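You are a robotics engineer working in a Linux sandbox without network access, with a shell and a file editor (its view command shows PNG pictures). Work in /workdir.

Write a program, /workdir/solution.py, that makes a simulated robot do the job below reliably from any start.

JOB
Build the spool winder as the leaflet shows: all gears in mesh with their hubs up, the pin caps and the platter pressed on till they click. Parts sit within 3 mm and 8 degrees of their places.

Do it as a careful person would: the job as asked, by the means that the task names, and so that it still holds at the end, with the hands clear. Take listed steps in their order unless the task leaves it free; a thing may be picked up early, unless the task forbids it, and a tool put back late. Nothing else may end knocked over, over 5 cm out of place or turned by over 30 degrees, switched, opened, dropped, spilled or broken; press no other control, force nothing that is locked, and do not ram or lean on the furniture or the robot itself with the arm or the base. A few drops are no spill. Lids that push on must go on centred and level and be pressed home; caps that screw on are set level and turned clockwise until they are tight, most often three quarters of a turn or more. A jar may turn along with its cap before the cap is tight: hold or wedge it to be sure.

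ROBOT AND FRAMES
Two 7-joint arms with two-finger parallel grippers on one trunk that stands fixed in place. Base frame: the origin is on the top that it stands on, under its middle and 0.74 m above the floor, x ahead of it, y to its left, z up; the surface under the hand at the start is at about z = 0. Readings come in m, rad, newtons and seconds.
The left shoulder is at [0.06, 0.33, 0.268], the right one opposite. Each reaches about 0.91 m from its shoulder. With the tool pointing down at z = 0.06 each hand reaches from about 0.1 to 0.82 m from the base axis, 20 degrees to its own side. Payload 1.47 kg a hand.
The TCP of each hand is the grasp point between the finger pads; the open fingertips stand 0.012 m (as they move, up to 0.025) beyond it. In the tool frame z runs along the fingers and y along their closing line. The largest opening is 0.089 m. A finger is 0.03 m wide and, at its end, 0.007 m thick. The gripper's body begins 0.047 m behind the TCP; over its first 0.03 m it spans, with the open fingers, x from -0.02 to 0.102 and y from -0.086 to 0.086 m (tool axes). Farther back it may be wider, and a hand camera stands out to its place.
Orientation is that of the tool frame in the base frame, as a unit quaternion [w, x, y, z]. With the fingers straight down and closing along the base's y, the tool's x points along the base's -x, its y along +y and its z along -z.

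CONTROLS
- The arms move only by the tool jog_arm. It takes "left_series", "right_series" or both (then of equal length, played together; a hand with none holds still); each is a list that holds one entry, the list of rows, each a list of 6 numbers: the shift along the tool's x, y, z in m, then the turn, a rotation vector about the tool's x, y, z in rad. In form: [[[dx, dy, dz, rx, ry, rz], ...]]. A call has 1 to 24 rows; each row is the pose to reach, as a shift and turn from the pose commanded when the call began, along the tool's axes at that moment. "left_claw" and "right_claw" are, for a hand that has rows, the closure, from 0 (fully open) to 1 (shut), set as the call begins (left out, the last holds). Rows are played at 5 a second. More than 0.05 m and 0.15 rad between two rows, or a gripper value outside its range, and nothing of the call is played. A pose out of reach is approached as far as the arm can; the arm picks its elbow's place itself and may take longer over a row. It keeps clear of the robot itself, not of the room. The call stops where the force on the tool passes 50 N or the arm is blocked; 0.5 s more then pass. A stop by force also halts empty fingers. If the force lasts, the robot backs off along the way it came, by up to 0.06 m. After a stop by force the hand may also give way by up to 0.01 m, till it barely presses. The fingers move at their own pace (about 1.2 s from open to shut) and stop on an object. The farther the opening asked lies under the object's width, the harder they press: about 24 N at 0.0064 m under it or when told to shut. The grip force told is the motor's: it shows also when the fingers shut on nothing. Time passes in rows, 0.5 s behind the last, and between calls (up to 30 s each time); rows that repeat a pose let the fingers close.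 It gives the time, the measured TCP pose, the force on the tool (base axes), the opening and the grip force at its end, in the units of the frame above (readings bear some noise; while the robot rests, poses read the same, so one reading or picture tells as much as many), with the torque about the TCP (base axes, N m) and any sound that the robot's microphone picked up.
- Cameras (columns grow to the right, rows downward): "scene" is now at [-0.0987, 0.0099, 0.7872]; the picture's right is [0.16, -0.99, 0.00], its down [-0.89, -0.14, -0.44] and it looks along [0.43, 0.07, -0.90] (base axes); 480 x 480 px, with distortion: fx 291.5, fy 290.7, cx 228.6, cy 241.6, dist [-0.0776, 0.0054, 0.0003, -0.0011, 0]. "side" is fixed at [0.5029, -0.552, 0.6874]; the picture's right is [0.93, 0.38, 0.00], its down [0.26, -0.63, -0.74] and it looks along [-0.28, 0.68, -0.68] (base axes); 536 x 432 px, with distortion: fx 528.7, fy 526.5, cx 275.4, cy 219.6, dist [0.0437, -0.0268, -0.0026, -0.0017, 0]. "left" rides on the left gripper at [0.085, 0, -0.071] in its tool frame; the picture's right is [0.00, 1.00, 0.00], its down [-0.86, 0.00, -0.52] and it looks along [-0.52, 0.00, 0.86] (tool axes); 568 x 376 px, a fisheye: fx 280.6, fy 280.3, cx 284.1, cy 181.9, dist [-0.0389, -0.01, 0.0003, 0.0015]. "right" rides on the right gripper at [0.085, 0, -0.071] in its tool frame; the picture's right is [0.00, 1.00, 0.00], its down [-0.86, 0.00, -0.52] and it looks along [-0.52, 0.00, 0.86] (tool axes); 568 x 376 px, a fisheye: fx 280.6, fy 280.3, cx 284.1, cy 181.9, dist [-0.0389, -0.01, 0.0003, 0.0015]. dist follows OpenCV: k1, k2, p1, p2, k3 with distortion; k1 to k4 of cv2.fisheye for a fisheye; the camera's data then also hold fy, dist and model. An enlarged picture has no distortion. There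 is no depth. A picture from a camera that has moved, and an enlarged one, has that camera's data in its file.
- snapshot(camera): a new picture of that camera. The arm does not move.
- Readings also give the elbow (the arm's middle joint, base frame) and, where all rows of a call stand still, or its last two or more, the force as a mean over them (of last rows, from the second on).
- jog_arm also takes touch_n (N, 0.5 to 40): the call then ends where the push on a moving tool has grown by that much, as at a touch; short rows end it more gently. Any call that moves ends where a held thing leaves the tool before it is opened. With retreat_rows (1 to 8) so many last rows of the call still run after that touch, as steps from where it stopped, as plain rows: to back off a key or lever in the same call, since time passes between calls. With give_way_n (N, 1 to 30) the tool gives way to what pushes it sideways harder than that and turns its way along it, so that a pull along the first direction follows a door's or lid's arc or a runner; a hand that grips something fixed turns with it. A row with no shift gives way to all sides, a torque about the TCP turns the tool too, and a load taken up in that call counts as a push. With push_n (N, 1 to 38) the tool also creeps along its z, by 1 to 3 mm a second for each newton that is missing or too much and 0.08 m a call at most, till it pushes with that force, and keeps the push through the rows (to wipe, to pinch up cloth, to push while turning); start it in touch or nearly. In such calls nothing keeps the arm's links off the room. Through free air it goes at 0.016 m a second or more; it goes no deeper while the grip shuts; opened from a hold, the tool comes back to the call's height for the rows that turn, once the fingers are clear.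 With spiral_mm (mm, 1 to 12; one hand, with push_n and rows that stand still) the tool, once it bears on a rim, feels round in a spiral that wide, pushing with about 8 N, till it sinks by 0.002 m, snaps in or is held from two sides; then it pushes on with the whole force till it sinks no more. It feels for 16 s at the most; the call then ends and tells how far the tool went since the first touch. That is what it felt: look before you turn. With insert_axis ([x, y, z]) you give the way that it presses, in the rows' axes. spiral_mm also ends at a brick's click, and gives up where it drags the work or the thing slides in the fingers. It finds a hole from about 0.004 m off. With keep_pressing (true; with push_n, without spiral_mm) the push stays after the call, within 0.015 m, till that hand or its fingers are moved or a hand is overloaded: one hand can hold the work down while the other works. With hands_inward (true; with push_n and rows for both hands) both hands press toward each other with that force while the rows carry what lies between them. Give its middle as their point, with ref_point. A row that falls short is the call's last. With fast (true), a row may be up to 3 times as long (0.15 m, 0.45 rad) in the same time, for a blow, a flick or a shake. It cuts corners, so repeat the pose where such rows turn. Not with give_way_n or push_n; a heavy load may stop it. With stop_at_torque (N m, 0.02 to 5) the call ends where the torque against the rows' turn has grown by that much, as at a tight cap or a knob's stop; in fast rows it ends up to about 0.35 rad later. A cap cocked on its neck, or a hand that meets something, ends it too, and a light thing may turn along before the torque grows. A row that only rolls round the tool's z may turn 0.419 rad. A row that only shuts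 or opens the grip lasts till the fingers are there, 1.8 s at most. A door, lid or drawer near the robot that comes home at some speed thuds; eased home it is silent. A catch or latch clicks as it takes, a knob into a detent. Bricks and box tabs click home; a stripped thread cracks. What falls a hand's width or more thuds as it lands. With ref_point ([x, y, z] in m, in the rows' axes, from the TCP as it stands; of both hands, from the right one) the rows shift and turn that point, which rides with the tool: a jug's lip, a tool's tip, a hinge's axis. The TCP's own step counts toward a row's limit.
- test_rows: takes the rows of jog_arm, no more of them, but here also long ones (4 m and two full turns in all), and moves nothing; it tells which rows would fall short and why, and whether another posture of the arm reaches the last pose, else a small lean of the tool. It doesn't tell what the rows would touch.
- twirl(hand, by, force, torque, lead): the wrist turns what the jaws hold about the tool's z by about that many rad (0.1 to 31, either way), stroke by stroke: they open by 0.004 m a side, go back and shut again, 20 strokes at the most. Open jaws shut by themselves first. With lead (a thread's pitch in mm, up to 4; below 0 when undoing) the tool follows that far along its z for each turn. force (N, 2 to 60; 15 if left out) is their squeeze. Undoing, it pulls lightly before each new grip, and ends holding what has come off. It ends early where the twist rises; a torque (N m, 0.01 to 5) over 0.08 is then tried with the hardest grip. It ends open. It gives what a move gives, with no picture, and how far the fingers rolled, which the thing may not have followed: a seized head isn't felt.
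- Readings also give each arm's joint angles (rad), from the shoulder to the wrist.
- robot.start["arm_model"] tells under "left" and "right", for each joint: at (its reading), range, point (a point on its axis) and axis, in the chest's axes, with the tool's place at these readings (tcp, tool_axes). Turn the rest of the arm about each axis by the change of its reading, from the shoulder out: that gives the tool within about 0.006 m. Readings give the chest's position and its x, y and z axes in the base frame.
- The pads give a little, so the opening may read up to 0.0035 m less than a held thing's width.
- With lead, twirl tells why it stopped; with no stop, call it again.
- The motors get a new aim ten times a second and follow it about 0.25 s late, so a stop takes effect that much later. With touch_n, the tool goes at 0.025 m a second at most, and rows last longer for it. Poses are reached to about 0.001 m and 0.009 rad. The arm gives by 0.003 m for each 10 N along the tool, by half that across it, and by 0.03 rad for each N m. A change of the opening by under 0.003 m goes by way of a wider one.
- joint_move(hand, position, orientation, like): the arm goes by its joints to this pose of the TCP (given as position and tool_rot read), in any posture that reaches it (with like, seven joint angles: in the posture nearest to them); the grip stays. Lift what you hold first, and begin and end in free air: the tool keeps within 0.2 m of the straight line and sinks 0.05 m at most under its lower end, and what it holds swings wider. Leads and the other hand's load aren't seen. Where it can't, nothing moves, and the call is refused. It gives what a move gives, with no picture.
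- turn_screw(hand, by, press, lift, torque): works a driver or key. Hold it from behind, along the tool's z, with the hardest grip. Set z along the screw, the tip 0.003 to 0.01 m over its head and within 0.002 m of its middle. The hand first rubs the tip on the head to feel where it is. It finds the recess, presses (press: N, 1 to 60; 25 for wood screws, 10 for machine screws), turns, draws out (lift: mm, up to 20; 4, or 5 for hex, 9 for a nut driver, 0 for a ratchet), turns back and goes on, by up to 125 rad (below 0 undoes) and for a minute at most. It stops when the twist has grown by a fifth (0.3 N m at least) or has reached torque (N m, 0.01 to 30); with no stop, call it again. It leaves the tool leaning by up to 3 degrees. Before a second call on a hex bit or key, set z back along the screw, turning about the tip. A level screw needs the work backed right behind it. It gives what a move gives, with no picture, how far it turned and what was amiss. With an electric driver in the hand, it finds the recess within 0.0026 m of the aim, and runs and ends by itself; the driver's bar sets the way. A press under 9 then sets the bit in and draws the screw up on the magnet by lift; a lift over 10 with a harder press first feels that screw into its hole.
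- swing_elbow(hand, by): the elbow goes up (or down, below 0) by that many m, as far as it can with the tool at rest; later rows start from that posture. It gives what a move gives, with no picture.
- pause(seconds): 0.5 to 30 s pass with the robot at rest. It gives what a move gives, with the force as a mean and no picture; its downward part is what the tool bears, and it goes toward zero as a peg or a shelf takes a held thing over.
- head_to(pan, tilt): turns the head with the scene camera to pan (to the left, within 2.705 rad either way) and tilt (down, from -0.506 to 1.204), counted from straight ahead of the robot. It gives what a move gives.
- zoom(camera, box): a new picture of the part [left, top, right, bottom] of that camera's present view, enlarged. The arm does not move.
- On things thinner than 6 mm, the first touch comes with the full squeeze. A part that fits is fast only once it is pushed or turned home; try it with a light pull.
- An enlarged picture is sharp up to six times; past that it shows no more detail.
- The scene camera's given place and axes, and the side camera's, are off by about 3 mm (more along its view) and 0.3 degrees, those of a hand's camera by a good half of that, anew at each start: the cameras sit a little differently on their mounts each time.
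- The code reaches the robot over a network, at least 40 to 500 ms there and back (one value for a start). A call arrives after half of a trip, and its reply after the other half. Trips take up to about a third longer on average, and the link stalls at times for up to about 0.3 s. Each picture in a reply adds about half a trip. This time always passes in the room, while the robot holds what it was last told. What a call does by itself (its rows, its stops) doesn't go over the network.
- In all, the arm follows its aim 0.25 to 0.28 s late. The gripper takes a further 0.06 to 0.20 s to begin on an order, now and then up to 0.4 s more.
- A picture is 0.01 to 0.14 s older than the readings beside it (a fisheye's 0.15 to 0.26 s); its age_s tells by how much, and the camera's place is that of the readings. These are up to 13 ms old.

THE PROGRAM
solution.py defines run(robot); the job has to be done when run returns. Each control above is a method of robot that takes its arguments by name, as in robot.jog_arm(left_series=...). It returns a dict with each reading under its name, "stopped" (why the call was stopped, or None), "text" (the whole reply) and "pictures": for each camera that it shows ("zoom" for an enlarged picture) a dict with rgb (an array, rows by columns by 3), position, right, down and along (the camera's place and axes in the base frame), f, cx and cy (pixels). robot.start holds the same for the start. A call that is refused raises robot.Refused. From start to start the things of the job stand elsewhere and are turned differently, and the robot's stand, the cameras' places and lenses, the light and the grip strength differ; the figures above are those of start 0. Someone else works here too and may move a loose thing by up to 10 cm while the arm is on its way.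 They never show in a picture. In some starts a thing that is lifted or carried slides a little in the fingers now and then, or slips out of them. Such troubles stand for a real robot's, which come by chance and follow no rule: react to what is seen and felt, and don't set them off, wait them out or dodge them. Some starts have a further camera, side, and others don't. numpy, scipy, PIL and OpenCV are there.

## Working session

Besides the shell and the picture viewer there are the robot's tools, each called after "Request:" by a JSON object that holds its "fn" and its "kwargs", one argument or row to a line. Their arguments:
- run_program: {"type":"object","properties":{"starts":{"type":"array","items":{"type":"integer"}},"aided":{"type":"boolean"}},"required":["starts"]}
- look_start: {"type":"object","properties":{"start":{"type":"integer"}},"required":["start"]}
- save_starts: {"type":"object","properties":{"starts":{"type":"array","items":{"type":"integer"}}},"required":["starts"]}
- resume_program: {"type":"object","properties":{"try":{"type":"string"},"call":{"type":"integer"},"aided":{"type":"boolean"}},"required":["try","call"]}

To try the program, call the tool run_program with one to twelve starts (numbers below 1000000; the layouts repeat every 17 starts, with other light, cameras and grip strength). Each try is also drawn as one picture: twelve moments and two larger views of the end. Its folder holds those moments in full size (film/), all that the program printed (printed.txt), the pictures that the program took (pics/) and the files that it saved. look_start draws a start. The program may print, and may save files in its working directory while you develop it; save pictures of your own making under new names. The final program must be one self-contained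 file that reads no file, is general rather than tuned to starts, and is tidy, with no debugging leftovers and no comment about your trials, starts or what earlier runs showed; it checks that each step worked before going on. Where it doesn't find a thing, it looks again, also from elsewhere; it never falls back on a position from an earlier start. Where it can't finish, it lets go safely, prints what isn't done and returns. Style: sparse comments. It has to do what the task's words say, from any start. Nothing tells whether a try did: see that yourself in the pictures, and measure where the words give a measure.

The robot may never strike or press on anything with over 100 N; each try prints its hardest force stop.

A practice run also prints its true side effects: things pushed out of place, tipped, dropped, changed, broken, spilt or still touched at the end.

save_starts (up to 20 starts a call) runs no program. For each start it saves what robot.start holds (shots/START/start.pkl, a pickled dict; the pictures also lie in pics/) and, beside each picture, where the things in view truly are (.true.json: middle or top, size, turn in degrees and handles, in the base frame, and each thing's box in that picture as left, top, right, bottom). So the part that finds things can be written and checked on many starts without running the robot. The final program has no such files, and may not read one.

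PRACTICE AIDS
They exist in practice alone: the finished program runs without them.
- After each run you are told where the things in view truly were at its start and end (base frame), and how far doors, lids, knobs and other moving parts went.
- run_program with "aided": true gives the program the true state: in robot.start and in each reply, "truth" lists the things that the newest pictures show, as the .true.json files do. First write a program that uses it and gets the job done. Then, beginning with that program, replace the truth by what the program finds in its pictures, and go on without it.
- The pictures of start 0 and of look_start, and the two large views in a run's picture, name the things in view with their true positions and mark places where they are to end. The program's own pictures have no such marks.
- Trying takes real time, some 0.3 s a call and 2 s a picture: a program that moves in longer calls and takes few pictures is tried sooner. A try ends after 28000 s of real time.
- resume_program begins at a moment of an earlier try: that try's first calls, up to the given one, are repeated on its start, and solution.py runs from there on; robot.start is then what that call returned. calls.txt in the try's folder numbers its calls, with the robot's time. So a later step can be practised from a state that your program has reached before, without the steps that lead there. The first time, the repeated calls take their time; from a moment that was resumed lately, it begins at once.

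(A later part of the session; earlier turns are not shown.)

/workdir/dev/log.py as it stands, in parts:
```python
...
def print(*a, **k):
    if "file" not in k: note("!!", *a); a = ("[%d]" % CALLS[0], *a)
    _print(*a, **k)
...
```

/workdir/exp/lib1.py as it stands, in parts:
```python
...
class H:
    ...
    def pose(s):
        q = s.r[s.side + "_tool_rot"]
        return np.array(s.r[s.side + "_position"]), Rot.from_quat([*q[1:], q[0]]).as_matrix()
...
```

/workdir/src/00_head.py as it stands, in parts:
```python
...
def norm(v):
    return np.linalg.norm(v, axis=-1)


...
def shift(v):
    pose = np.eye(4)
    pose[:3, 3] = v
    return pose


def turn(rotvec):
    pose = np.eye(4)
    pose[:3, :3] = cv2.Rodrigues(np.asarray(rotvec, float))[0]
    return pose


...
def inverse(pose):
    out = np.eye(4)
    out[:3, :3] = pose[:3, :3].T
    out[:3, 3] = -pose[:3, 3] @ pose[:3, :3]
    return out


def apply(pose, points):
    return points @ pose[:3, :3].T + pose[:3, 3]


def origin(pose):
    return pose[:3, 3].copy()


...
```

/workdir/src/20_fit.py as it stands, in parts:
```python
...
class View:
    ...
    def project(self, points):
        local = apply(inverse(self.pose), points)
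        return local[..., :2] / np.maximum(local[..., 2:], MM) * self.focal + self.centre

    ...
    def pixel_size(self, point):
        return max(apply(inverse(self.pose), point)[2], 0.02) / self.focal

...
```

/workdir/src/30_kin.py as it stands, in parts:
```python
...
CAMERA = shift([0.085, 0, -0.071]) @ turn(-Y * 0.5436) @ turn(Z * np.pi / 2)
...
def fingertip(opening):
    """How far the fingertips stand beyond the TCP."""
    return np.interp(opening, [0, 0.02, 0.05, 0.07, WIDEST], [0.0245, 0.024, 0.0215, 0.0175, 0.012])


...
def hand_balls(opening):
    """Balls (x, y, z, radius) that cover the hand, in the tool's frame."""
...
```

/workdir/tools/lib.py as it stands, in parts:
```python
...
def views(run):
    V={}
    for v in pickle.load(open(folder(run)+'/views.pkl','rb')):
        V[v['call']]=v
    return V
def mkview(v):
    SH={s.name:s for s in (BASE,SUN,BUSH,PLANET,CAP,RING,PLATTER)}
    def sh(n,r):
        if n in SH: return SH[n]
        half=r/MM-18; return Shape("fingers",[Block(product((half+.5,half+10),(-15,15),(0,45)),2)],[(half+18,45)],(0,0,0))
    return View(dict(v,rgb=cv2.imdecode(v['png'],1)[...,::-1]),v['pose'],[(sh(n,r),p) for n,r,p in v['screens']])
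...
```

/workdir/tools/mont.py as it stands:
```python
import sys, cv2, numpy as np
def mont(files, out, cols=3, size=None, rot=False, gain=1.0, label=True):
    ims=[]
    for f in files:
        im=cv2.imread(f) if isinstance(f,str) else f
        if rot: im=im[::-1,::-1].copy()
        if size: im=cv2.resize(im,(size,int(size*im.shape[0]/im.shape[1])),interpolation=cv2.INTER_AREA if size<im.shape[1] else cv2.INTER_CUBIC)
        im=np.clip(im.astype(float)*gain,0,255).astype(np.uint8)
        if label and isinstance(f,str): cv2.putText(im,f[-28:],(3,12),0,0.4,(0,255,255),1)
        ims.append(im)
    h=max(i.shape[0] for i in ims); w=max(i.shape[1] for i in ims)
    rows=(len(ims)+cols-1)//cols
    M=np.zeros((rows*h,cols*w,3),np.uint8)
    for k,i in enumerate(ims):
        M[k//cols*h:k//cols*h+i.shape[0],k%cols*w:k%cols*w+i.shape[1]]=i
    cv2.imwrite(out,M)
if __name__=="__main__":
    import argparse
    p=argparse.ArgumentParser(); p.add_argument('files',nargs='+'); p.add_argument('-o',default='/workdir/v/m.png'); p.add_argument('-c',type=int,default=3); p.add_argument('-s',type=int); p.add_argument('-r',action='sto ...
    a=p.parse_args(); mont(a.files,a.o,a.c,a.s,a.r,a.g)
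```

```bash
cd /workdir && cat src/40_arm.py src/45_find.py src/50_bench.py
```

```text
# ---------------------------------------------------------------- cameras and arms


class Camera:
    def __init__(self, robot, name):
        self.robot, self.name, self.lens = robot, name, robot.start["pictures"][name]
        self.pose = camera_pose(self.lens)

    def frame(self, point, radius):
        """The box of the camera's picture that holds a ball, or None if its middle is out of view."""
        local = apply(inverse(self.pose), point)
        angle = np.arctan2(norm(local[:2]), local[2])
        spread = angle if self.lens.get("model") == "fisheye" else np.tan(angle)
        spread *= 1 + self.lens.get("dist", [0])[0] * spread**2
        middle = self.lens["f"] * spread * heading(bearing(local))[:2] + (self.lens["cx"], self.lens["cy"])
        half = self.lens["f"] * radius / (norm(local) if self.lens.get("model") == "fisheye" else local[2])
        size = np.shape(self.lens["rgb"])[1::-1]
        if angle > 1.1 or (middle < 0).any() or (middle > size).any():
            return None
        return [int(v) for v in (*np.maximum(middle - half, 0), *np.minimum(middle + half, size))]

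    def look(self, point, radius, screens=()):
        frame = self.frame(point, radius)
        if frame is None:
            raise Trouble(f"the {self.name} camera does not see the place")
        picture = self.robot.zoom(camera=self.name, box=frame)["pictures"]["zoom"]
        pose = camera_pose(picture)
        pose[:3, 3] = origin(self.pose)
        return View(picture, pose, screens)


class Arm:
    """One arm; load is the part that it holds, grasp that part's pose in the tool's frame and grip its width."""

    def __init__(self, robot, side):
        self.robot, self.side, self.camera = robot, side, Camera(robot, side)
        self.shoulder = SHOULDERS[side]
        self.senses = np.array([-1, 1, -1, 1, -1, 1, -1]) if side == "left" else np.ones(7)
        self.rest = ASIDE if side == "left" else PARKED
        self.load = self.grasp = self.grip = None
        self.sounds, self.height_errors = [], []
        self.read(robot.start)
        self.aim = self.pose

    def read(self, reply):
        self.pose = shift(reply[f"{self.side}_position"])
        self.pose[:3, :3] = Rotation.from_quat(np.roll(reply[f"{self.side}_tool_rot"], -1)).as_matrix()
        self.joints = self.senses * reply[f"{self.side}_joint angles"]
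        self.opening = reply[f"{self.side}_gripper_width"]
        self.stopped = reply["stopped"]
        self.sounds += re.findall("snap|pop", str(reply.get("heard")))
        self.place_camera()
        if self.load and self.opening < self.grip - 4 * MM:
            name, self.load = self.load.shape.name, None
            raise Trouble(f"the {name} slipped out of the fingers")

    def place_camera(self):
        self.camera.pose = shift(-Z * np.median(self.height_errors or 0)) @ self.pose @ CAMERA

    def swing(self, joints):
        goal = tool_pose(self.shoulder, joints)
        quaternion = np.roll(Rotation.from_matrix(goal[:3, :3]).as_quat(), 1)
        try:
            self.read(self.robot.joint_move(hand=self.side, position=origin(goal).tolist(),
                                            orientation=quaternion.tolist(), like=(self.senses * joints).tolist()))
        except self.robot.Refused as refusal:
            raise Refusal(f"the {self.side} arm could not move: {refusal}") from None
        self.aim = goal if self.is_at(goal) else self.pose
        self.expect(goal)
        if norm(np.diff(links(self.shoulder, np.array([joints, self.joints]))[..., 3], axis=1)).max() > 0.04:
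            raise Refusal(f"the {self.side} arm took another posture")

    def jog(self, goal=None, step=0.03, rest=0, opening=None, **options):
        """Goes straight to a pose, then stands still for some rows."""
        goal = self.aim if goal is None else goal
        way = inverse(self.aim) @ goal
        row = np.r_[origin(way), rotvec_of(way)]
        count = int(np.clip(np.ceil(max(norm(row[:3]) / step, norm(row[3:]) / 0.1)), 1, 24 - rest))
        options[f"{self.side}_series"] = [[(row * min(1, (k + 1) / count)).tolist() for k in range(count + rest)]]
        if opening is not None:
            options[f"{self.side}_claw"] = float(np.clip(1 - opening / WIDEST, 0, 1))
        try:
            self.read(self.robot.jog_arm(**options))
        except self.robot.Refused as refusal:
            raise Refusal(f"the {self.side} arm could not move: {refusal}") from None
        self.aim = goal if self.is_at(goal) and not self.stopped and "push_n" not in options else self.pose

    def move(self, goal, **options):
        self.jog(goal, **options)
        if not self.stopped and not self.is_at(goal):
            self.jog(goal, **options)
        self.expect(goal)

    def is_at(self, goal):
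        miss = inverse(goal) @ self.pose
        return norm(origin(miss)) < 4 * MM and norm(rotvec_of(miss)) < 0.04

    def expect(self, goal):
        if not self.is_at(goal):
            raise Trouble(f"the {self.side} hand met something") if self.stopped else Refusal("a pose is out of reach")

    def fingers(self):
        """Shape and pose of the fingers, for what they hide."""
        half = self.opening / 2 / MM
        pads = Block(product((half + 0.5, half + 10), (-15, 15), (0, 45)), 2)
        pose = self.pose @ shift(Z * fingertip(self.opening)) @ turn(X * np.pi) @ turn(Z * np.pi / 2)
        return Shape("fingers", [pads], [(half + 18, 45)], (0, 0, 0)), pose


# ---------------------------------------------------------------- finding things

PAINT = {SUN: (41, 65, 0.6, 1), PLANET: (5, 28, 0.65, 1), RING: (208, 235, 0.55, 1), PLATTER: (105, 160, 0.4, 1),
         BUSH: (15, 120, 0.3, 1), CAP: (0, 360, 0, 0.3)}  # ranges of hue and saturation


def top_view(view, middle, radius, cell):
    """The points of a level square, with x along the rows, and the colours that the picture has there."""
    steps = np.arange(-radius, radius, cell)
    points = middle + steps[:, None, None] * X + steps[:, None] * Y
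    return points, cv2.blur(sample(view.rgb, view.project(points)), (3, 3))


def warmth(rgb):
    return np.log((rgb[..., 0] + 1.0) / (rgb[..., 2] + 1.0))


def painted(shape, rgb):
    """Masks of where a top view may show a shape; grey has two, for a cold and for a warm light."""
    hue, saturation, value = cv2.split(cv2.cvtColor(rgb.astype(np.float32), cv2.COLOR_RGB2HSV))
    if shape is BASE:
        return [(abs(warmth(rgb) - cast) < 0.17) & (saturation < 0.3) & (value > 20) for cast in (-0.07, 0.13)]
    low, high, pale, deep = PAINT[shape]
    mask = (low <= hue) & (hue <= high) & (pale <= saturation) & (saturation <= deep) & (value > 10)
    if shape in (BUSH, CAP):
        blue = (rgb[..., 2] + 5.0) / (cv2.medianBlur(rgb[..., 2], 45) + 5.0)
        mask &= blue < 0.7 if shape is BUSH else blue > 1.2
    return [mask]


def spots(view, shape, middle, radius):
    """Places on a level where there is a patch of a shape's colour and size, the likeliest first."""
    cell = MM if shape.radius < 0.03 else 3 * MM
    lift, size = (Z * DECK, 1.15 * DECK_HALF) if shape is BASE else (shape.middle, shape.reach)
    points, rgb = top_view(view, middle + lift, radius, cell)
    steps = np.arange(-int(1.4 * size / cell), int(1.4 * size / cell) + 1) * cell / size
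    inner, outer = (np.hypot(steps[:, None], steps) < r for r in (1, 1.4))
    kernel = (2.0 * inner - outer) / inner.sum()
    score = np.max([cv2.filter2D(mask.astype(np.float32), -1, kernel) for mask in painted(shape, rgb)], 0)
    while score.max() > (0.3 if shape in (BASE, CAP) else 0.12):
        point = points.reshape(-1, 3)[score.argmax()]
        score[norm(points - point) < 1.5 * size] = 0
        if view.shows(view.project(point), 0.7 * size / view.pixel_size(point)):
            yield point - lift


def patches(mask, points, least):
    """The points of each connected patch of a mask that has some cells at least, the largest first."""
    count, labels = cv2.connectedComponents(cv2.morphologyEx(mask.astype(np.uint8), cv2.MORPH_OPEN, np.ones((3, 3))))
    found = [points[labels == k] for k in range(1, count)]
    return sorted((patch for patch in found if len(patch) >= least), key=len, reverse=True)


class Room:
    """What bounds the work: the wall on the left, the leaflets behind the mat and other work on its right."""

    def __init__(self, view):
        points, rgb = top_view(view, AHEAD, 0.62, 2.5 * MM)
        x, y = points[..., 0], points[..., 1]
        blue, brown = np.percentile(warmth(rgb)[(x > 0) & (x < 0.5) & (abs(y - 0.1) < 0.3)], (20, 85))
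        tone = (warmth(rgb) - blue) / (brown - blue + 1e-9)
        rows = np.flatnonzero((tone[:, abs(y[0] - 0.1) < 0.3] < 0.2).mean(1) > 0.4)
        across = np.median(tone[rows[len(rows) // 3:]], 0) if len(rows) else np.zeros(len(y))
        wood = y[0, across > 0.72]
        if not (wood < AHEAD[1]).any() or not (wood > AHEAD[1]).any():
            raise Trouble("the mat was not found")
        self.near, self.far = x[rows[[0, -1]], 0]
        self.right, self.left = wood[wood < AHEAD[1]].max(), wood[wood > AHEAD[1]].min()
        fall = (across[:-6] - across[6:]) * (y[0, :-6] > self.left)
        self.wall = y[0, 3 + np.argmax(fall > 0.6 * fall.max())] - 5 * MM
        self.obstacles = [wall(self.wall)]

        clutter = (tone < 0.72) & (y < self.wall - 0.02) & (rgb.max(-1) > 0)
        self.obstacles += map(leaflet, patches(clutter & (abs(x - self.far - 0.07) < 0.063), points, 600))
        beside = (y < self.right - 0.06) & (x > self.near + 0.01) & (x < self.far - 0.01) & (rgb.max(-1) > 0)
        if beside.any():
            odd = norm(np.log((rgb + 5.0) / (np.median(rgb[beside], 0) + 5))) > 0.6
            self.obstacles += [cluster(patch[::7] + Z * 0.025, 0.015) for patch in patches(beside & odd, points, 12)]

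    def is_free(self, point):
        """Whether a part of this kit may lie there."""
        fixed = [*self.obstacles, MAST[0], *map(column, SHOULDERS.values())]
        return point[1] > self.right - 0.12 and all(obstacle(point + Z * 0.015) > 5 * MM for obstacle in fixed)


def wall(y):
    return box(np.eye(4), (-1, y, 0), (2, 2, 2))


def leaflet(patch):
    """The obstacle that a sheet makes which stands on the near edge of a patch and leans away."""
    foot = patch[patch[:, 0] < patch[:, 0].min() + 0.045]
    return box(shift(X * foot[:, 0].min()) @ turn(Y * 0.55), (0, foot[:, 1].min(), 0), (0.3, foot[:, 1].max(), 0.33))


# ---------------------------------------------------------------- what stands where, and ways round it

HOVER = 0.17

Stance = namedtuple("Stance", "cost arm goal joints")


def above(goal):
    return goal @ shift(-Z * max(HOVER - goal[2, 3], 0.03))


def cheapest(stances):
    return min(stances, key=lambda stance: stance.cost)


def nearest(poses, pose):
    return min(poses, key=lambda other: norm(origin(other) - origin(pose)) + 0.05 * abs(other - pose)[:3, :3].sum())


class Part:
    def __init__(self, shape, pose):
        self.shape, self.pose = shape, pose

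    def middle(self):
        return apply(self.pose, self.shape.middle)

    def obstacles(self):
        if self.shape is BASE:
            deck = box(self.pose, (-DECK_HALF, -DECK_HALF, 0), (DECK_HALF, DECK_HALF, DECK))
            knob = box(self.pose, (0, -0.055, 0), (DECK_HALF + 12 * MM, 0.055, 0.045))
            return [deck, knob] + [post(pin, 4 * MM, PIN_TOP) for pin in apply(self.pose, PINS)]
        if tilt_of(self.pose) > 0.2:
            return [cluster([self.middle()], self.shape.reach)]
        return [post(origin(self.pose), radius, height) for radius, height in self.shape.bulk]

    def distance(self, points):
        return np.min([obstacle(points) for obstacle in self.obstacles()], 0)


class Bench:
    """The arms and the things on the table. The poses of fitted parts are kept in the base's frame."""

    def __init__(self, robot):
        self.arms = [Arm(robot, side) for side in SHOULDERS]
        self.base, self.loose, self.fitted = None, [], []
        self.random, self.whim = np.random.default_rng(0), 0.0
        self.latest, self.snags = None, []
        # Until the room is seen, the arms stay high and within their own width.
        self.bounds = [wall(SHOULDERS["left"][1] + 0.16), box(np.eye(4), (0.45, -2, 0), (2, 2, 0.28))]

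    def things(self):
        built = [Part(part.shape, self.base.pose @ part.pose) for part in self.fitted]
        return self.loose + built + ([self.base] if self.base else [])

    def other(self, arm):
        return self.arms[arm is self.arms[0]]

    def gaps(self, arm, q, hand, ignore=None):
        """The room (obstacle, posture) left round an arm, in units of a comfortable distance."""
        obstacles = [TABLE, *MAST, *self.bounds, *resting_arm(self.other(arm).shoulder, self.other(arm).rest)]
        obstacles += [thing.distance for thing in self.things() if thing is not ignore]
        centres, radii = arm_balls(arm.shoulder, q, hand)
        distances = np.array([own_gaps(arm.shoulder, centres, radii)] + [obstacle(centres) for obstacle in obstacles])
        return ((distances - radii) / (3 * MM + radii / 4)).min(-1)

    def stance(self, arm, goals, opening, ignore=None):
        """The easiest of some tool poses to come down to, with the joint angles from which to do so."""
        options = []
        for goal in goals:
            low, high = postures(arm.shoulder, goal), postures(arm.shoulder, above(goal))
            options += [(goal, a, b) for a, b in zip(low, high) if abs(a - b)[3:].max() < 1]
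        if not options:
            return Stance(np.inf, arm, None, None)
        goals, low, high = map(np.array, zip(*options))
        cost = strain(low) + strain(high) + 0.1 * norm(high - arm.joints) + self.whim * self.random.random(len(goals))
        cost += 4 * np.arccos(np.minimum(-goals[:, 2, 2], 1))
        for snag in self.snags:
            cost += 15 * (snag.arm is arm) * np.exp(-norm((high - snag.joints) * [2, 2, 2, 2, 2, 2, 0.3]) ** 2)
        for q in (low, high):
            left = np.isfinite(cost)
            if left.any():
                gaps = self.gaps(arm, q[left], hand_balls(opening), ignore)
                cost[left] += np.where(gaps > 0, 6 * np.exp(-abs(gaps)), np.inf).sum(0)
        return Stance(cost.min(), arm, goals[cost.argmin()], high[cost.argmin()])

    def route(self, arm, goal, direct):
        """Postures that lead clear of everything to a goal; ways grow at random from both ends till they meet."""
        hand = hand_balls(arm.opening)
        if arm.load:
            rim = heading(np.arange(12) * np.pi / 6) * max(arm.load.shape.radius - 0.01, 0) + Z * 0.01
            hand = np.vstack([hand, np.c_[apply(arm.grasp, rim), np.full(12, 0.012)]])
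        needed = np.minimum(self.gaps(arm, np.array([arm.joints, goal]), hand).min(1) - 0.1, 1)

        def clear(a, b):
            path = np.linspace(a, b, 3 + int(abs(a - b).max() / 0.06))
            return is_direct(arm.shoulder, legs(a, b)) and (self.gaps(arm, path, hand).min(1) > needed).all()

        if direct and clear(arm.joints, goal):
            return [goal]
        outward, inward = [[arm.joints]], [[goal]]
        for attempt in range(600):
            ways, others = (outward, inward) if attempt % 2 else (inward, outward)
            blend = self.random.dirichlet([1, 1, 1]) @ [arm.joints, goal, PARKED]
            via = np.clip(blend + self.random.normal(0, min(attempt / 150, 0.8), 7), LOWEST + 0.2, HIGHEST - 0.2)
            way, other = (min(side, key=lambda way: norm(way[-1] - via) + len(way) / 2) for side in (ways, others))
            via = way[-1] + (via - way[-1]) * self.random.choice([1, 0.3])
            if clear(way[-1], via):
                ways.append([*way, via])
                if clear(other[-1], via):
                    return [*way, via, *other[::-1]][::1 if ways is outward else -1][1:]
        raise Refusal(f"no way was found for the {arm.side} arm")

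    def travel(self, arm, goal):
        for attempt in range(4):
            route = self.route(arm, goal, direct=attempt == 0)
            with suppress(Refusal):
                for stop in route:
                    for joints in legs(arm.joints, stop)[1:]:
                        arm.swing(joints)
                return
        raise Refusal(f"the {arm.side} arm declines the way")

    def park(self, arm, joints):
        if abs(arm.joints - joints).max() > 0.3:
            self.travel(arm, joints)

    def approach(self, stance):
        if not np.isfinite(stance.cost):
            raise Trouble("no hand can get at the place")
        other = self.other(stance.arm)
        self.park(other, other.rest)
        self.latest = stance
        self.travel(stance.arm, stance.joints)
```

```bash
cd /workdir && cat src/60_survey.py src/70_job.py
```

```text
# ---------------------------------------------------------------- looking

KIT = [BASE, PLATTER, RING, SUN, *[PLANET] * 3, *[CAP] * 3, *[BUSH] * 3]
SURE = {BASE: 0.4, PLATTER: 0.3, RING: 0.28, SUN: 0.2, PLANET: 0.2, CAP: 0.36, BUSH: 0.3}  # quality of a true fit
TILE = 0.18
TILES = [AHEAD + (x, y, 0) for y in (-0.13, 0.13, -0.39, 0.39) for x in (0.09, -0.19)]


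class Scene(Bench):
    """Keeps what is known of the bench in step with the pictures."""

    def __init__(self, robot):
        super().__init__(robot)
        self.cameras = [Camera(robot, name) for name in ("scene", "side") if name in robot.start["pictures"]]
        self.cameras[1:1] = [arm.camera for arm in self.arms]
        self.room, self.base_known = None, False

    def look(self, camera, point, radius):
        screens = [(thing.shape, thing.pose) for thing in (self.things() if self.base_known else self.loose)]
        for arm in self.arms:
            screens += [arm.fingers()] + ([(arm.load.shape, arm.pose @ arm.grasp)] if arm.load else [])
        return camera.look(point, radius, screens)

    def missing(self):
        known = [part.shape for part in self.loose + self.fitted + [arm.load for arm in self.arms if arm.load]]
        known += [BASE] * self.base_known
        return [shape for shape in SURE if known.count(shape) < KIT.count(shape)]

    def stand_back(self):
        for arm in sorted(self.arms, key=lambda arm: arm.pose[2, 3]):
            self.park(arm, PARKED)

    def see_room(self):
        self.stand_back()
        self.room = Room(self.cameras[0].look(AHEAD, 0.6))
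        self.bounds = self.room.obstacles

    def survey(self):
        """Looks for what is missing: first as the arms stand, then with them drawn back, then from close by."""
        self.scan_table()
        if self.missing() and not any(arm.load for arm in self.arms if self.base_known):
            self.stand_back()
            for arm, opening in zip(self.arms, (WIDEST, 0)):
                if not arm.load:
                    arm.jog(opening=opening)
            self.scan_table()
        for middle in TILES:
            if self.missing() and not any(arm.load for arm in self.arms):
                with suppress(Trouble):
                    self.scan(self.peer_at(middle).camera, middle, TILE)

    def peer_at(self, point):
        """Brings a hand's camera to where it looks at a point; returns that arm."""
        goals = [downward(point + Z * 0.25 + heading(yaw) * 0.11, yaw) for yaw in np.arange(8) * np.pi / 4]
        stance = cheapest(self.stance(arm, goals, arm.opening) for arm in self.arms)
        self.approach(stance)
        return stance.arm

    def scan_table(self):
        for camera, middle in product(self.cameras, [None, *TILES]):
            with suppress(Trouble):
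                if middle is None and not self.base_known:
                    self.scan(camera, AHEAD, 0.45, [BASE])
                elif middle is not None and self.missing():
                    self.scan(camera, middle, TILE)

    def scan(self, camera, middle, radius, shapes=SURE):
        """Takes in the missing things that a camera shows on a part of the table."""
        view = self.look(camera, middle, radius)
        for shape in shapes:
            for point in spots(view, shape, middle, radius) if shape in self.missing() else ():
                if shape in self.missing() and self.has_room(shape, point):
                    with suppress(Trouble):
                        self.identify(camera, view, shape, point)

    def has_room(self, shape, point):
        others = self.things() if self.base_known else self.loose
        gaps = [thing.distance(point + Z * 5 * MM) for thing in others if thing.shape.radius >= shape.radius]
        return self.room.is_free(point) and min(gaps, default=1) > shape.radius / 2

    def identify(self, camera, view, shape, point):
        """Checks by its outline, and then in a closer picture, that a patch of colour is the thing sought."""
        pose, quality = locate(view, shape, upright(point), 10 * MM + shape.radius / (3 if shape is RING else 7), min(shape.pitch / 2, np.pi / 4))
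        if quality < 0.6 * SURE[shape]:
            return
        view = self.look(camera, apply(pose, shape.middle), max(1.3 * shape.reach, 0.1 * norm(origin(view.pose) - point)))
        if shape is BASE:
            fits = [locate(view, self.assembly(), pose @ turn(Z * k * np.pi / 2), 2 * MM, 0.03) for k in range(4)]
            pose, quality = max(fits, key=lambda fit: fit[1])
        else:
            pose, quality = locate(view, shape, pose, 2 * MM)
        if quality < SURE[shape] or not self.has_room(shape, origin(pose)):
            return
        pose[2, 3] = point[2]
        if shape is BASE:
            self.base, self.base_known = Part(shape, pose), True
        else:
            self.loose.append(Part(shape, pose))

    def assembly(self):
        return Assembly(BASE, [(part.shape, part.pose) for part in self.fitted if part.shape in (BUSH, CAP, RING)])

    def see_part(self, arm, part, span):
        view = self.look(arm.camera, part.middle(), part.shape.reach + span + 8 * MM)
        pose, quality = locate(view, part.shape, part.pose, span)
        if quality < 0.8 * SURE[part.shape]:
            self.loose.remove(part)
            raise Trouble(f"the {part.shape.name} is no longer where it was")
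        pose[2, 3] = part.pose[2, 3]
        part.pose = pose

    def see_base(self, arm, span):
        """Measures the base from close by; its known height also tells how high the camera sits."""
        view = self.look(arm.camera, apply(self.base.pose, Z * DECK), 0.1 + span)
        pose, quality = locate(view, self.assembly(), self.base.pose, span, 0.04, 2 * MM)
        if quality < 0.8 * SURE[BASE]:
            self.base_known = False
            raise Trouble("the base is no longer where it was")
        arm.height_errors.append(np.median(arm.height_errors or 0) + pose[2, 3])
        arm.place_camera()
        view.pose[2, 3], pose[2, 3] = arm.camera.pose[2, 3], 0
        self.base.pose = refine(view, self.assembly(), pose, leeway(BASE))[0]
        for part in self.fitted:
            if part.shape in (SUN, PLANET):
                pose, quality = locate(view, part.shape, self.base.pose @ part.pose, MM)
                if quality > SURE[part.shape]:
                    part.pose = inverse(self.base.pose) @ pose
        return view

    def see_load(self, arm, slide=3 * MM):
        """Measures the load in the fingers; its height is in doubt only if it has shifted in the picture."""
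        shape, before = arm.load.shape, arm.pose @ arm.grasp
        view = self.look(arm.camera, apply(before, shape.middle), shape.reach + 12 * MM)
        pose = search(view, shape, before, 7 * MM, shape.pitch / 4)
        pose, quality = refine(view, shape, pose, leeway(shape, tilt=0.02))
        if slide and (norm(origin(pose - before)) > 0.7 * MM or quality < SURE[shape]):
            pose, quality = refine(view, shape, pose, leeway(shape, slide, slide, 0.1))
        if quality < 0.7 * SURE[shape]:
            raise Trouble(f"the {shape.name} does not sit in the fingers as it did")
        arm.grasp = inverse(arm.pose) @ pose


# ---------------------------------------------------------------- the job

Step = namedtuple("Step", "shape seats entry")  # entry: the height at which the part meets what guides it
STEPS = [Step(SUN, [Z * DECK], 72 * MM), Step(BUSH, PINS + Z * DECK, PIN_TOP), Step(PLANET, PINS + Z * DECK, PIN_TOP),
         Step(CAP, PINS + Z * 75 * MM, PIN_TOP), Step(RING, [Z * DECK], 87 * MM), Step(PLATTER, [Z * 82 * MM], 88 * MM)]
YAWS = np.radians(np.arange(0, 360, 15))
ROOMY, SLACK = 12 * MM, 5 * MM  # how much wider than a part the fingers open to take it and to let it go
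HOME = 3 * MM  # how near to its seat a part counts as on
AWKWARD = 22  # the cost of a stance from which a detour is better


def grips(shape, pose, leans=(0,)):
    """Tool poses that grip an upright part; a leaning hand holds it near the pads' lower corner."""
    poses = []
    for lean, yaw, side in product(leans, YAWS, {shape.grip_offset, -shape.grip_offset}):
        tips = downward(origin(pose) + Z * (shape.grip_height + 7 * MM * abs(np.sin(lean))), yaw, lean)
        poses.append(tips @ shift([8 * MM * np.sign(lean), side, -fingertip(shape.grip_width)]))
    return poses


def rise(arm):
    if arm.pose[2, 3] < HOVER - 0.015:
        arm.move(arm.aim @ shift(-Z * 0.02), step=5 * MM)
        arm.move(above(arm.aim), step=0.02)


def lower(arm, goal):
    """Feels down to a pose, over the bump of a bevel; returns how far short of it the tool stays."""
    for _ in range(3):
        before = arm.pose[2, 3]
        arm.jog(shift(-Z * 3 * MM) @ goal, step=2 * MM, touch_n=6)
        if arm.pose[2, 3] < goal[2, 3] + 1.5 * MM or arm.pose[2, 3] > before - MM:
            break
    return arm.pose[2, 3] - goal[2, 3]


def feel_height(arm, rim):
    """A load that has come to stand on a rim tells how far along the camera's line of sight it is."""
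    load = arm.pose @ arm.grasp
    sight, error = origin(load - arm.camera.pose), rim - load[2, 3]
    if abs(error) < 3.5 * MM:
        arm.grasp = inverse(arm.pose) @ shift(sight * error / sight[2]) @ load


def has_clicked(arm):
    return arm.sounds[-1:] == ["snap"]


def push_home(arm):
    for force in (8, 12, 18):
        if not has_clicked(arm):
            arm.jog(rest=6, push_n=force)
    return has_clicked(arm)


def let_go(arm):
    part, arm.load = arm.load, None
    arm.jog(opening=arm.grip + SLACK)
    return part


class Builder(Scene):
    def build(self):
        setbacks = 0
        while step := self.next_step():
            try:
                if not self.room:
                    self.see_room()
                if self.missing():
                    self.survey()
                if not self.base_known:
                    raise Trouble("the base was not found")
                self.mount(self.fetch(step), step)
                setbacks, self.whim, self.snags = 0, 0, []
            except Trouble as trouble:
                print(f"{step.shape.name}: {trouble}")
                setbacks += 1
                if setbacks > 7:
                    return
                if isinstance(trouble, Refusal) and self.latest:
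                    self.snags.append(self.latest)
                self.whim = setbacks - 1
                self.back_off(keep=setbacks % 2)

    def back_off(self, keep):
        for arm in self.arms:
            with suppress(Trouble):
                rise(arm)
                if arm.load and not keep:
                    self.set_down(arm, [arm])

    def free_seats(self, step):
        taken = [origin(part.pose) for part in self.fitted if part.shape is step.shape]
        return [seat for seat in step.seats if all(norm(seat - point) > 0.02 for point in taken)]

    def next_step(self):
        return next((step for step in STEPS if self.free_seats(step)), None)

    def seat_yaws(self, shape):
        """The turns, in the base's frame, at which a part meshes, or has its windows over the caps."""
        def phase(kind):
            return np.angle(sum(np.exp(12j * yaw_of(part.pose)) for part in self.fitted if part.shape is kind)) / 12

        first = {PLANET: -phase(SUN), RING: phase(PLANET) / 3}.get(shape, 0) + shape.pitch / 2
        return first + np.arange(0, 6.28, shape.pitch) if shape.pitch else YAWS

    def places(self, step):
        return [self.base.pose @ upright(seat, yaw) for seat in self.free_seats(step) for yaw in self.seat_yaws(step.shape)]

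    def fetch(self, step):
        """Gets a part into a hand that can mount it; returns that arm."""
        shape = step.shape
        for arm in self.arms:
            if arm.load:
                return arm
        goals = [grip for seat in self.free_seats(step) for grip in grips(shape, self.base.pose @ shift(seat))]
        mounting = {arm: self.stance(arm, goals, shape.grip_width + SLACK).cost for arm in self.arms}
        cost, part, stance = self.best_pick(shape, (0,), mounting)
        if cost > min(mounting.values()) + AWKWARD:
            detour, *start = self.best_pick(shape, np.radians([0, -16, 16, -32, 32]), dict.fromkeys(self.arms, 0))
            if detour + min(mounting.values()) + AWKWARD / 3 < cost:
                self.set_down(self.pick(*start), [min(mounting, key=mounting.get)])
                cost, part, stance = self.best_pick(shape, (0,), mounting)
        return self.pick(part, stance)

    def best_pick(self, shape, leans, surcharges):
        options = []
        for part, (arm, surcharge) in product(self.loose, surcharges.items()):
            if part.shape is shape:
                stance = self.stance(arm, grips(shape, part.pose, leans), shape.grip_width + ROOMY, part)
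                options.append((stance.cost + surcharge, part, stance))
        if not options:
            raise Trouble(f"no {shape.name} was found")
        return min(options, key=lambda option: option[0])

    def pick(self, part, stance):
        arm, shape, planned = stance.arm, part.shape, origin(part.pose)

        def goal():
            return shift(origin(part.pose) - planned) @ stance.goal

        self.approach(stance)
        self.see_part(arm, part, 12 * MM)
        clear = shape.height - shape.grip_height + 8 * MM
        arm.move(goal() @ shift(-Z * clear), step=0.015, opening=shape.grip_width + ROOMY)
        self.see_part(arm, part, 3 * MM)
        arm.move(goal(), step=4 * MM, touch_n=5)
        arm.jog(opening=0)
        if abs(arm.opening - shape.grip_width) > 4 * MM:
            arm.jog(opening=shape.grip_width + ROOMY)
            raise Trouble(f"the fingers missed the {shape.name}")
        self.loose.remove(part)
        arm.load, arm.grasp, arm.grip = part, inverse(arm.pose) @ part.pose, arm.opening
        self.see_load(arm, slide=0)
        arm.move(above(arm.aim), step=0.02)
        return arm

    def set_down(self, arm, takers):
        """Stands the load on a free spot where one of some arms can take it up again."""
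        shape, room = arm.load.shape, self.room
        grid = np.array(list(product(np.arange(room.near + 0.03, room.far - 0.02, 0.03),
                                     np.arange(room.right + 0.04, room.left - 0.03, 0.03), [0])))
        space = np.min([thing.distance(grid + Z * 5 * MM) for thing in self.things()], 0) - shape.radius
        options = []
        for point in grid[np.argsort(self.random.random(len(grid)) * 0.02 - np.minimum(space, 0.04))[:12]]:
            stance = self.stance(arm, [upright(point, yaw) @ inverse(arm.grasp) for yaw in YAWS[::2]], arm.grip + SLACK)
            again = cheapest(self.stance(a, grips(shape, shift(point))[::3], shape.grip_width + ROOMY) for a in takers)
            options.append(stance._replace(cost=stance.cost + again.cost))
        stance = cheapest(options)
        place = stance.goal @ arm.grasp
        self.approach(stance)
        with suppress(Trouble):
            self.see_load(arm)
        arm.move(shift(Z * 0.015) @ place @ inverse(arm.grasp), step=0.015)
        arm.jog(shift(-Z * 0.022) @ arm.aim, step=2 * MM, touch_n=3)
        self.loose.append(Part(let_go(arm).shape, place))
        rise(arm)

    def mount(self, arm, step):
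        shape = step.shape
        stance = self.stance(arm, [place @ inverse(arm.grasp) for place in self.places(step)], arm.grip + SLACK)
        self.approach(stance)
        place = self.line_up(arm, step, stance.goal @ arm.grasp, 10 * MM)
        for _ in range(3):
            place = self.line_up(arm, step, place, 3 * MM)
            arm.sounds.clear()
            if self.insert(arm, place):
                break
            feel_height(arm, step.entry)
            arm.move(shift(Z * (step.entry + 6 * MM - (arm.pose @ arm.grasp)[2, 3])) @ arm.aim, step=4 * MM)
        else:
            raise Trouble(f"the {shape.name} did not go on")
        part = Part(let_go(arm).shape, inverse(self.base.pose) @ place)
        if shape is PLATTER and not has_clicked(arm):
            self.press(arm, shape, place)
        rise(arm)
        self.confirm(arm, part)

    def line_up(self, arm, step, place, span):
        """Holds the load just over its place as the pictures now show both; returns that place."""
        self.see_base(arm, span)
        self.see_load(arm)
        place = nearest(self.places(step), place)
        if step.shape is PLATTER:
            place[:2, 3] = apply(self.base.pose, origin(self.fitted[-1].pose) / 2)[:2]
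        arm.move(shift(Z * (step.entry + 6 * MM - place[2, 3])) @ place @ inverse(arm.grasp), step=8 * MM, rest=1)
        return place

    def insert(self, arm, place):
        shape, goal = arm.load.shape, place @ inverse(arm.grasp)
        short = lower(arm, goal)
        for twist in np.array([0.25, -0.25, 0.5]) * shape.pitch if shape in (PLANET, RING) else ():
            if HOME < short < 13 * MM:
                turned = turn_about(origin(place), Z * twist) @ goal
                arm.move(shift(Z * (short + 2 * MM)) @ turned, step=2 * MM)
                short = lower(arm, turned)
        return short < HOME and (shape is not CAP or push_home(arm))

    def press(self, arm, shape, place):
        """Presses the middle of a part's top with the fingertips."""
        opening = 0.012
        top = downward(apply(place, Z * (shape.height + fingertip(opening))), yaw_of(arm.aim))
        arm.move(shift(Z * 0.012) @ top, step=8 * MM)
        arm.jog(opening=opening)
        lower(arm, top)
        push_home(arm)
        arm.move(shift(Z * 0.02) @ top, step=4 * MM)

    def confirm(self, arm, part):
        """Counts a part as fitted if it shows on its seat, and has clicked where it must."""
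        shape = part.shape
        self.fitted.append(part)
        view = self.see_base(arm, 4 * MM)
        pose, quality = locate(view, shape, self.base.pose @ part.pose, shape.radius / 20, shape.pitch / 4, HOME)
        seated = quality > 0.5 * SURE[shape] and abs(pose[2, 3] - part.pose[2, 3]) < HOME
        if not seated or shape in (CAP, PLATTER) and not has_clicked(arm):
            self.fitted.remove(part)
            self.loose.append(Part(shape, pose))
            raise Trouble(f"the {shape.name} is not home")
        if shape is RING:
            part.pose = inverse(self.base.pose) @ locate(view, shape, self.base.pose @ part.pose, 2 * MM)[0]


def run(robot):
    builder = Builder(robot)
    builder.build()
    builder.back_off(keep=False)
    for step in STEPS:
        if left := len(builder.free_seats(step)):
            print(f"not done: {left} x {step.shape.name}")
```

```bash
cd /workdir && cat dev/log.py tools/lib.py tools/vw.py tools/lg.sh tools/ed.py build.sh; ls runs | tail -30; df -h . | tail -1
```

```text
# ======== dev logging
import pickle, re, time, traceback
np.set_printoptions(precision=2, suppress=True, linewidth=200)
LOGF = None; VIEWS = []; NOW = [0]; CALLS = [0]
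def note(*a):
    global LOGF
    if LOGF is None: LOGF = open("log.txt", "w")
    print("%4d %5.0f" % (CALLS[0], NOW[0]), *a, file=LOGF, flush=True)
def ps(p): return "(%.1f %.1f %.1f y%.1f t%.1f)" % (*(origin(p) * 1e3), np.degrees(yaw_of(p)), np.degrees(tilt_of(p)))
class Spy:
    def __init__(s, robot): s._r = robot; s.start = robot.start; s.Refused = robot.Refused; s.truth = robot.start.get("truth"); SPY.append(s)
    def __getattr__(s, name):
        def call(**kw):
            CALLS[0] += 1
            try: r = getattr(s._r, name)(**kw)
            except s._r.Refused as e: note(name, "REFUSED", e, np.array(kw.get("like", 0))); raise
            if "truth" in r: s.truth = r["truth"]
            NOW[0] = r.get("time_s", NOW[0])
            side = kw.get("hand") or ("left" if "left_series" in kw else "right")
            if side + "_position" in r:
                rows = kw.get(side + "_series", [[[]]])[0]
                extra = {k: v for k, v in r.items() if "joints allow" not in k and not k.startswith(("left_", "right_", "chest", "head")) and k not in ("text", "truth", "pictures", "stopped", "time_s")}
                extra.update({k: v for k, v in r.items() if k.startswith(side) and "joints allow" not in k and "mean" not in k and k.split("_", 1)[-1] not in ("position", "tool_rot", "contact_force", "ft_torque", "gripper_width", "finger_force", "joint angles", "elbow")})
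                note("  ", name[:5], side[0], len(rows), np.array(rows[-1][:3]) * 1e3, {k: round(v, 2) for k, v in kw.items() if isinstance(v, (int, float))} or "", "->", np.array(r[side + "_position"]) * 1e3, "F", r[side + "_contact_force"], "w", r[side + "_gripper_width"], r[side + "_finger_force"], "q", np.array(r[side + "_joint angles"]).round(1), "TOUCH" if "changed by as much" in (r["stopped"] or "") else r["stopped"] or "", {k: v for k, v in extra.items() if not k.startswith("stopped")} or "")
                s.last = r
            return r
        return call
_refine = refine
def refine(view, shape, pose, spread):
    out, q = _refine(view, shape, pose, spread)
    view.marks.append((shape.name, out, q, view.outline(shape, out)[1].astype(np.float32), view.pose.copy()))
    if view.call and len(view.marks) < 12 and not QUIET[0]: note("   fit", shape.name, ps(out), "q%.2f" % q)
    return out, q
QUIET = [False]
def dump():
    pickle.dump([dict(call=v.call, png=v.png, pose=v.pose, f=v.focal, cx=v.centre[0], cy=v.centre[1], marks=v.marks, screens=v.screens, truth=v.truth) for v in VIEWS], open("views.pkl", "wb"))
SPY = []
_run = globals().get("run")
def run(robot):
    if robot.start.get("time_s", 1) > 0:
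        st = dict(robot.pause(seconds=.5)); st["pictures"] = {}; T = {}
        for c in ("scene", "left", "right"):
            r = robot.snapshot(camera=c); st["pictures"].update(r["pictures"]); T.update({(t["name"], *np.round(t["centre"], 2)): t for t in r.get("truth", [])})
        st["truth"] = list(T.values()); robot.start.clear(); robot.start.update(st); CALLS[0] = 4
    try: (globals().get("main") or _run)(Spy(robot))
    except Exception: traceback.print_exc(); note(traceback.format_exc())
    finally: dump(); print("calls", CALLS[0], "time", NOW[0], "cpu %.0f" % time.process_time(), "MB", __import__("resource").getrusage(0).ru_maxrss // 1024)

NAMES = {"winder base": BASE, "sun gear": SUN, "bronze bush": BUSH, "planet gear": PLANET, "pin cap": CAP, "ring gear": RING, "spool platter": PLATTER}
_print = print
def print(*a, **k):
    if "file" not in k: note("!!", *a); a = ("[%d]" % CALLS[0], *a)
    _print(*a, **k)
def true(robot, shape, point):
    T = [t for t in robot.truth or [] if NAMES.get(t["name"]) is shape]
    if not T: return ""
    t = min(T, key=lambda t: norm(point - t["centre"])); return "TRUE %s y%s t%s z%s" % (np.array(t["centre"]) * 1e3, t["yaw"], t["tilt"], t["foot_top_z"][0])
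def hook(cls, name, before=None, after=None):
    f = getattr(cls, name) if cls else globals()[name]
    def g(*a, **k):
        if before: before(*a)
        r = f(*a, **k)
        if after: after(r, *a)
        return r
    setattr(cls, name, g) if cls else globals().__setitem__(name, g)
class Kept: pass
def keep(v, *a):
    k = Kept(); k.marks = v.marks = []; k.call = v.call = CALLS[0]; k.pose, k.focal, k.centre = v.pose, v.focal, v.centre
    k.screens = [(s.name, s.radius, p) for s, p in v.screens]; k.png = cv2.imencode(".jpg", v.rgb[..., ::-1], [1, 93])[1]; k.truth = SPY[0].truth; VIEWS.append(k)
def quiet(x): QUIET[0] = x
hook(Camera, "look", None, keep)
hook(Builder, "approach", lambda s, st: note("== approach", st.arm.side, "load" if st.arm.load else "", "%.1f" % st.cost, st.goal is not None and ps(st.goal), st.joints))
hook(Builder, "fetch", lambda s, step: note("=====", step.shape.name))
hook(Builder, "see_room", None, lambda r, s: note("== room", np.array([s.room.near, s.room.far, s.room.right, s.room.left, s.room.wall]) * 1e3))
hook(Builder, "survey", lambda s: (quiet(True), note("== survey for", [m.name for m in s.missing()])), lambda r, s: (quiet(False), note("== found", [(p.shape.name[:5], *(origin(p.pose) * 1e3).round().astype(int).tolist()) for p in s.loose], s.base and ps(s.base.pose), "missing", [m.name for m in s.missing()])))
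hook(Builder, "see_load", lambda s, arm: note("   grasp0", ps(arm.grasp), true(arm.robot, arm.load.shape, origin(arm.pose))), lambda r, s, arm: note("   grasp ", ps(arm.grasp), apply(arm.pose @ arm.grasp, arm.load.shape.middle) * 1e3, true(arm.robot, arm.load.shape, origin(arm.pose))))
hook(None, "lower", None, lambda r, arm, goal: note("   short %.1f" % (r * 1e3), (origin(arm.pose) - origin(goal))[:2] * 1e3))
import sys,pickle,glob,time; sys.path[:0]=['/workdir/tools']
exec(compile(''.join(open(f).read() for f in sorted(glob.glob('/workdir/src/*.py'))),'/workdir/solution.py','exec'))
from mont import mont
from lay import truth
np.set_printoptions(precision=2,suppress=True,linewidth=190)
def ps(p): return "(%.1f %.1f %.1f y%.1f t%.1f)" % (*(origin(p) * 1e3), np.degrees(yaw_of(p)), np.degrees(tilt_of(p)))
def folder(run):
    """'s24' = newest try on start 24; 13 or '13' = run 13; '18s24' = both"""
    a,_,b=str(run).partition('s')
    return sorted(glob.glob('/workdir/runs/%s_start%s'%('%03d'%int(a) if a else '*',b or '*')))[-1]
def views(run):
    V={}
    for v in pickle.load(open(folder(run)+'/views.pkl','rb')):
        V[v['call']]=v
    return V
def mkview(v):
    SH={s.name:s for s in (BASE,SUN,BUSH,PLANET,CAP,RING,PLATTER)}
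    def sh(n,r):
        if n in SH: return SH[n]
        half=r/MM-18; return Shape("fingers",[Block(product((half+.5,half+10),(-15,15),(0,45)),2)],[(half+18,45)],(0,0,0))
    return View(dict(v,rgb=cv2.imdecode(v['png'],1)[...,::-1]),v['pose'],[(sh(n,r),p) for n,r,p in v['screens']])
NAMES = {"winder base": BASE, "sun gear": SUN, "bronze bush": BUSH, "planet gear": PLANET, "pin cap": CAP, "ring gear": RING, "spool platter": PLATTER}
def true_parts(s):
    return [(NAMES[t['name']],upright([*t['centre'][:2],0],np.radians(t['yaw']-90))@shift(-X*.0045*(t['name']=='winder base'))) for t in truth(s%17) if t['name'] in NAMES]
import sys,pickle,glob,cv2,numpy as np,argparse
from lib import mont,folder
p=argparse.ArgumentParser();p.add_argument('run');p.add_argument('calls',nargs='*');p.add_argument('-c',type=int,default=4);p.add_argument('-s',type=int,default=450);p.add_argument('-n',action='store_true');p.add_argument('-g',type=float,default=1.2)
a=p.parse_args()
V=pickle.load(open(folder(a.run)+'/views.pkl','rb'))
want=set()
for c in a.calls:
    x=list(map(int,c.split('-')));want|=set(range(x[0],x[-1]+1))
ims=[]
for v in V:
    if want and v['call'] not in want: continue
    im=cv2.imdecode(v['png'],1);k=a.s/im.shape[1];im=cv2.resize(im,None,fx=k,fy=k,interpolation=cv2.INTER_AREA if k<1 else cv2.INTER_CUBIC)
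    if not a.n:
        for m in v['marks']:
            for u in m[3]: im[int((u[1]+.5)*k),int((u[0]+.5)*k)]=(255,0,255)
    cv2.putText(im,'%d '%v['call']+' '.join('%s %.2f'%(m[0][:6],m[2]) for m in v['marks'][:5]),(3,12),0,.42,(0,255,255),1);ims.append(im)
mont(ims,'/workdir/v/m.png',a.c,gain=a.g)
#!/bin/sh
# lg.sh START FROM TO [width] -> compact log of the newest try on a start
f=$(ls -d /workdir/runs/*_start$1 | tail -1)
awk -v a=${2:-0} -v b=${3:-9999} '$1+0>=a && $1+0<=b' $f/log.txt | sed -E "s/ +/ /g; s/(left|right)_claw/c/; s/jog_a/j/; s/ 1 \[\] / /" | cut -c1-${4:-200}
import glob
def path(p): return glob.glob('/workdir/src/%s*.py'%p)[0] if p[0].isdigit() else '/workdir/'+p
def sub(p,a,b):
    s=open(path(p)).read(); assert s.count(a)==1,(p,a,s.count(a)); open(path(p),'w').write(s.replace(a,b))
def between(p,a,b,new):
    s=open(path(p)).read(); i=s.index(a); j=s.index(b,i+1) if b else len(s); open(path(p),'w').write(s[:i]+new+s[j:])
#!/bin/sh
# ./build.sh [dev files...]
cd /workdir; cat src/*.py > solution.py
for f in "$@"; do cat dev/$f.py >> solution.py; done
python3 -m py_compile solution.py
013_start9
014_start9
015_start9
016_start9
017_start9
018_start17
018_start18
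018_start22
018_start24
019_start34
019_start35
019_start36
019_start37
019_start41
019_start42
020_start34
020_start35
021_start35
022_start51
022_start55
022_start56
022_start57
022_start58
022_start60
022_start61
022_start62
022_start63
022_start64
022_start65
022_start66
/dev/vda        252G  3.2G   78G   4% /
```

```bash
cd /workdir/tools && cat > /tmp/e1.py <<'E'
from lib import *
ims=[]
for run,n in (('22s56',3),('22s60',3),('22s62',2)):
    V=views(run)
    C=[c for c,v in V.items() if v['marks'] and v['marks'][0][0]=='base' and v['pose'][2,3]<.35]
    for c in [C[int(k)] for k in np.linspace(3,len(C)-1,n)]:
        v=V[c];w=mkview(v);im=cv2.imdecode(v['png'],1)
        tool=w.pose@inverse(CAMERA)
        f=min([s for s in v['screens'] if s[0]=='fingers'],key=lambda s:norm(origin(s[2])-origin(tool)))
        op=2*(f[1]-.018)
        tool=f[2]@inverse(shift(Z * fingertip(op)) @ turn(X * np.pi) @ turn(Z * np.pi / 2))
        for b in hand_balls(op):
            p=apply(tool,b[:3])
            if b[3]<.02: cv2.circle(im,tuple(w.project(p).astype(int).tolist()),int(b[3]/w.pixel_size(p)),(0,255,255),1)
        cv2.putText(im,'%s %d'%(run,c),(3,12),0,.5,(0,255,255),1);ims.append(im)
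mont(ims,'/workdir/v/m.png',4,gain=1.2)
print(V[C[0]]['truth'][:2])
E
PYTHONPATH=. python3 /tmp/e1.py
```

```text
Traceback (most recent call last):
  File "/tmp/e1.py", line 1, in <module>
    from lib import *
  File "/workdir/tools/lib.py", line 2, in <module>
    exec(compile(''.join(open(f).read() for f in sorted(glob.glob('/workdir/src/*.py'))),'/workdir/solution.py','exec'))
    ~~~~^^^^^^^^^^^^^^^^^^^^^^^^^^^^^^^^^^^^^^^^^^^^^^^^^^^^^^^^^^^^^^^^^^^^^^^^^^^^^^^^^^^^^^^^^^^^^^^^^^^^^^^^^^^^^^^^
  File "/workdir/solution.py", line 8, in <module>
    import cv2
ModuleNotFoundError: No module named 'cv2'
```

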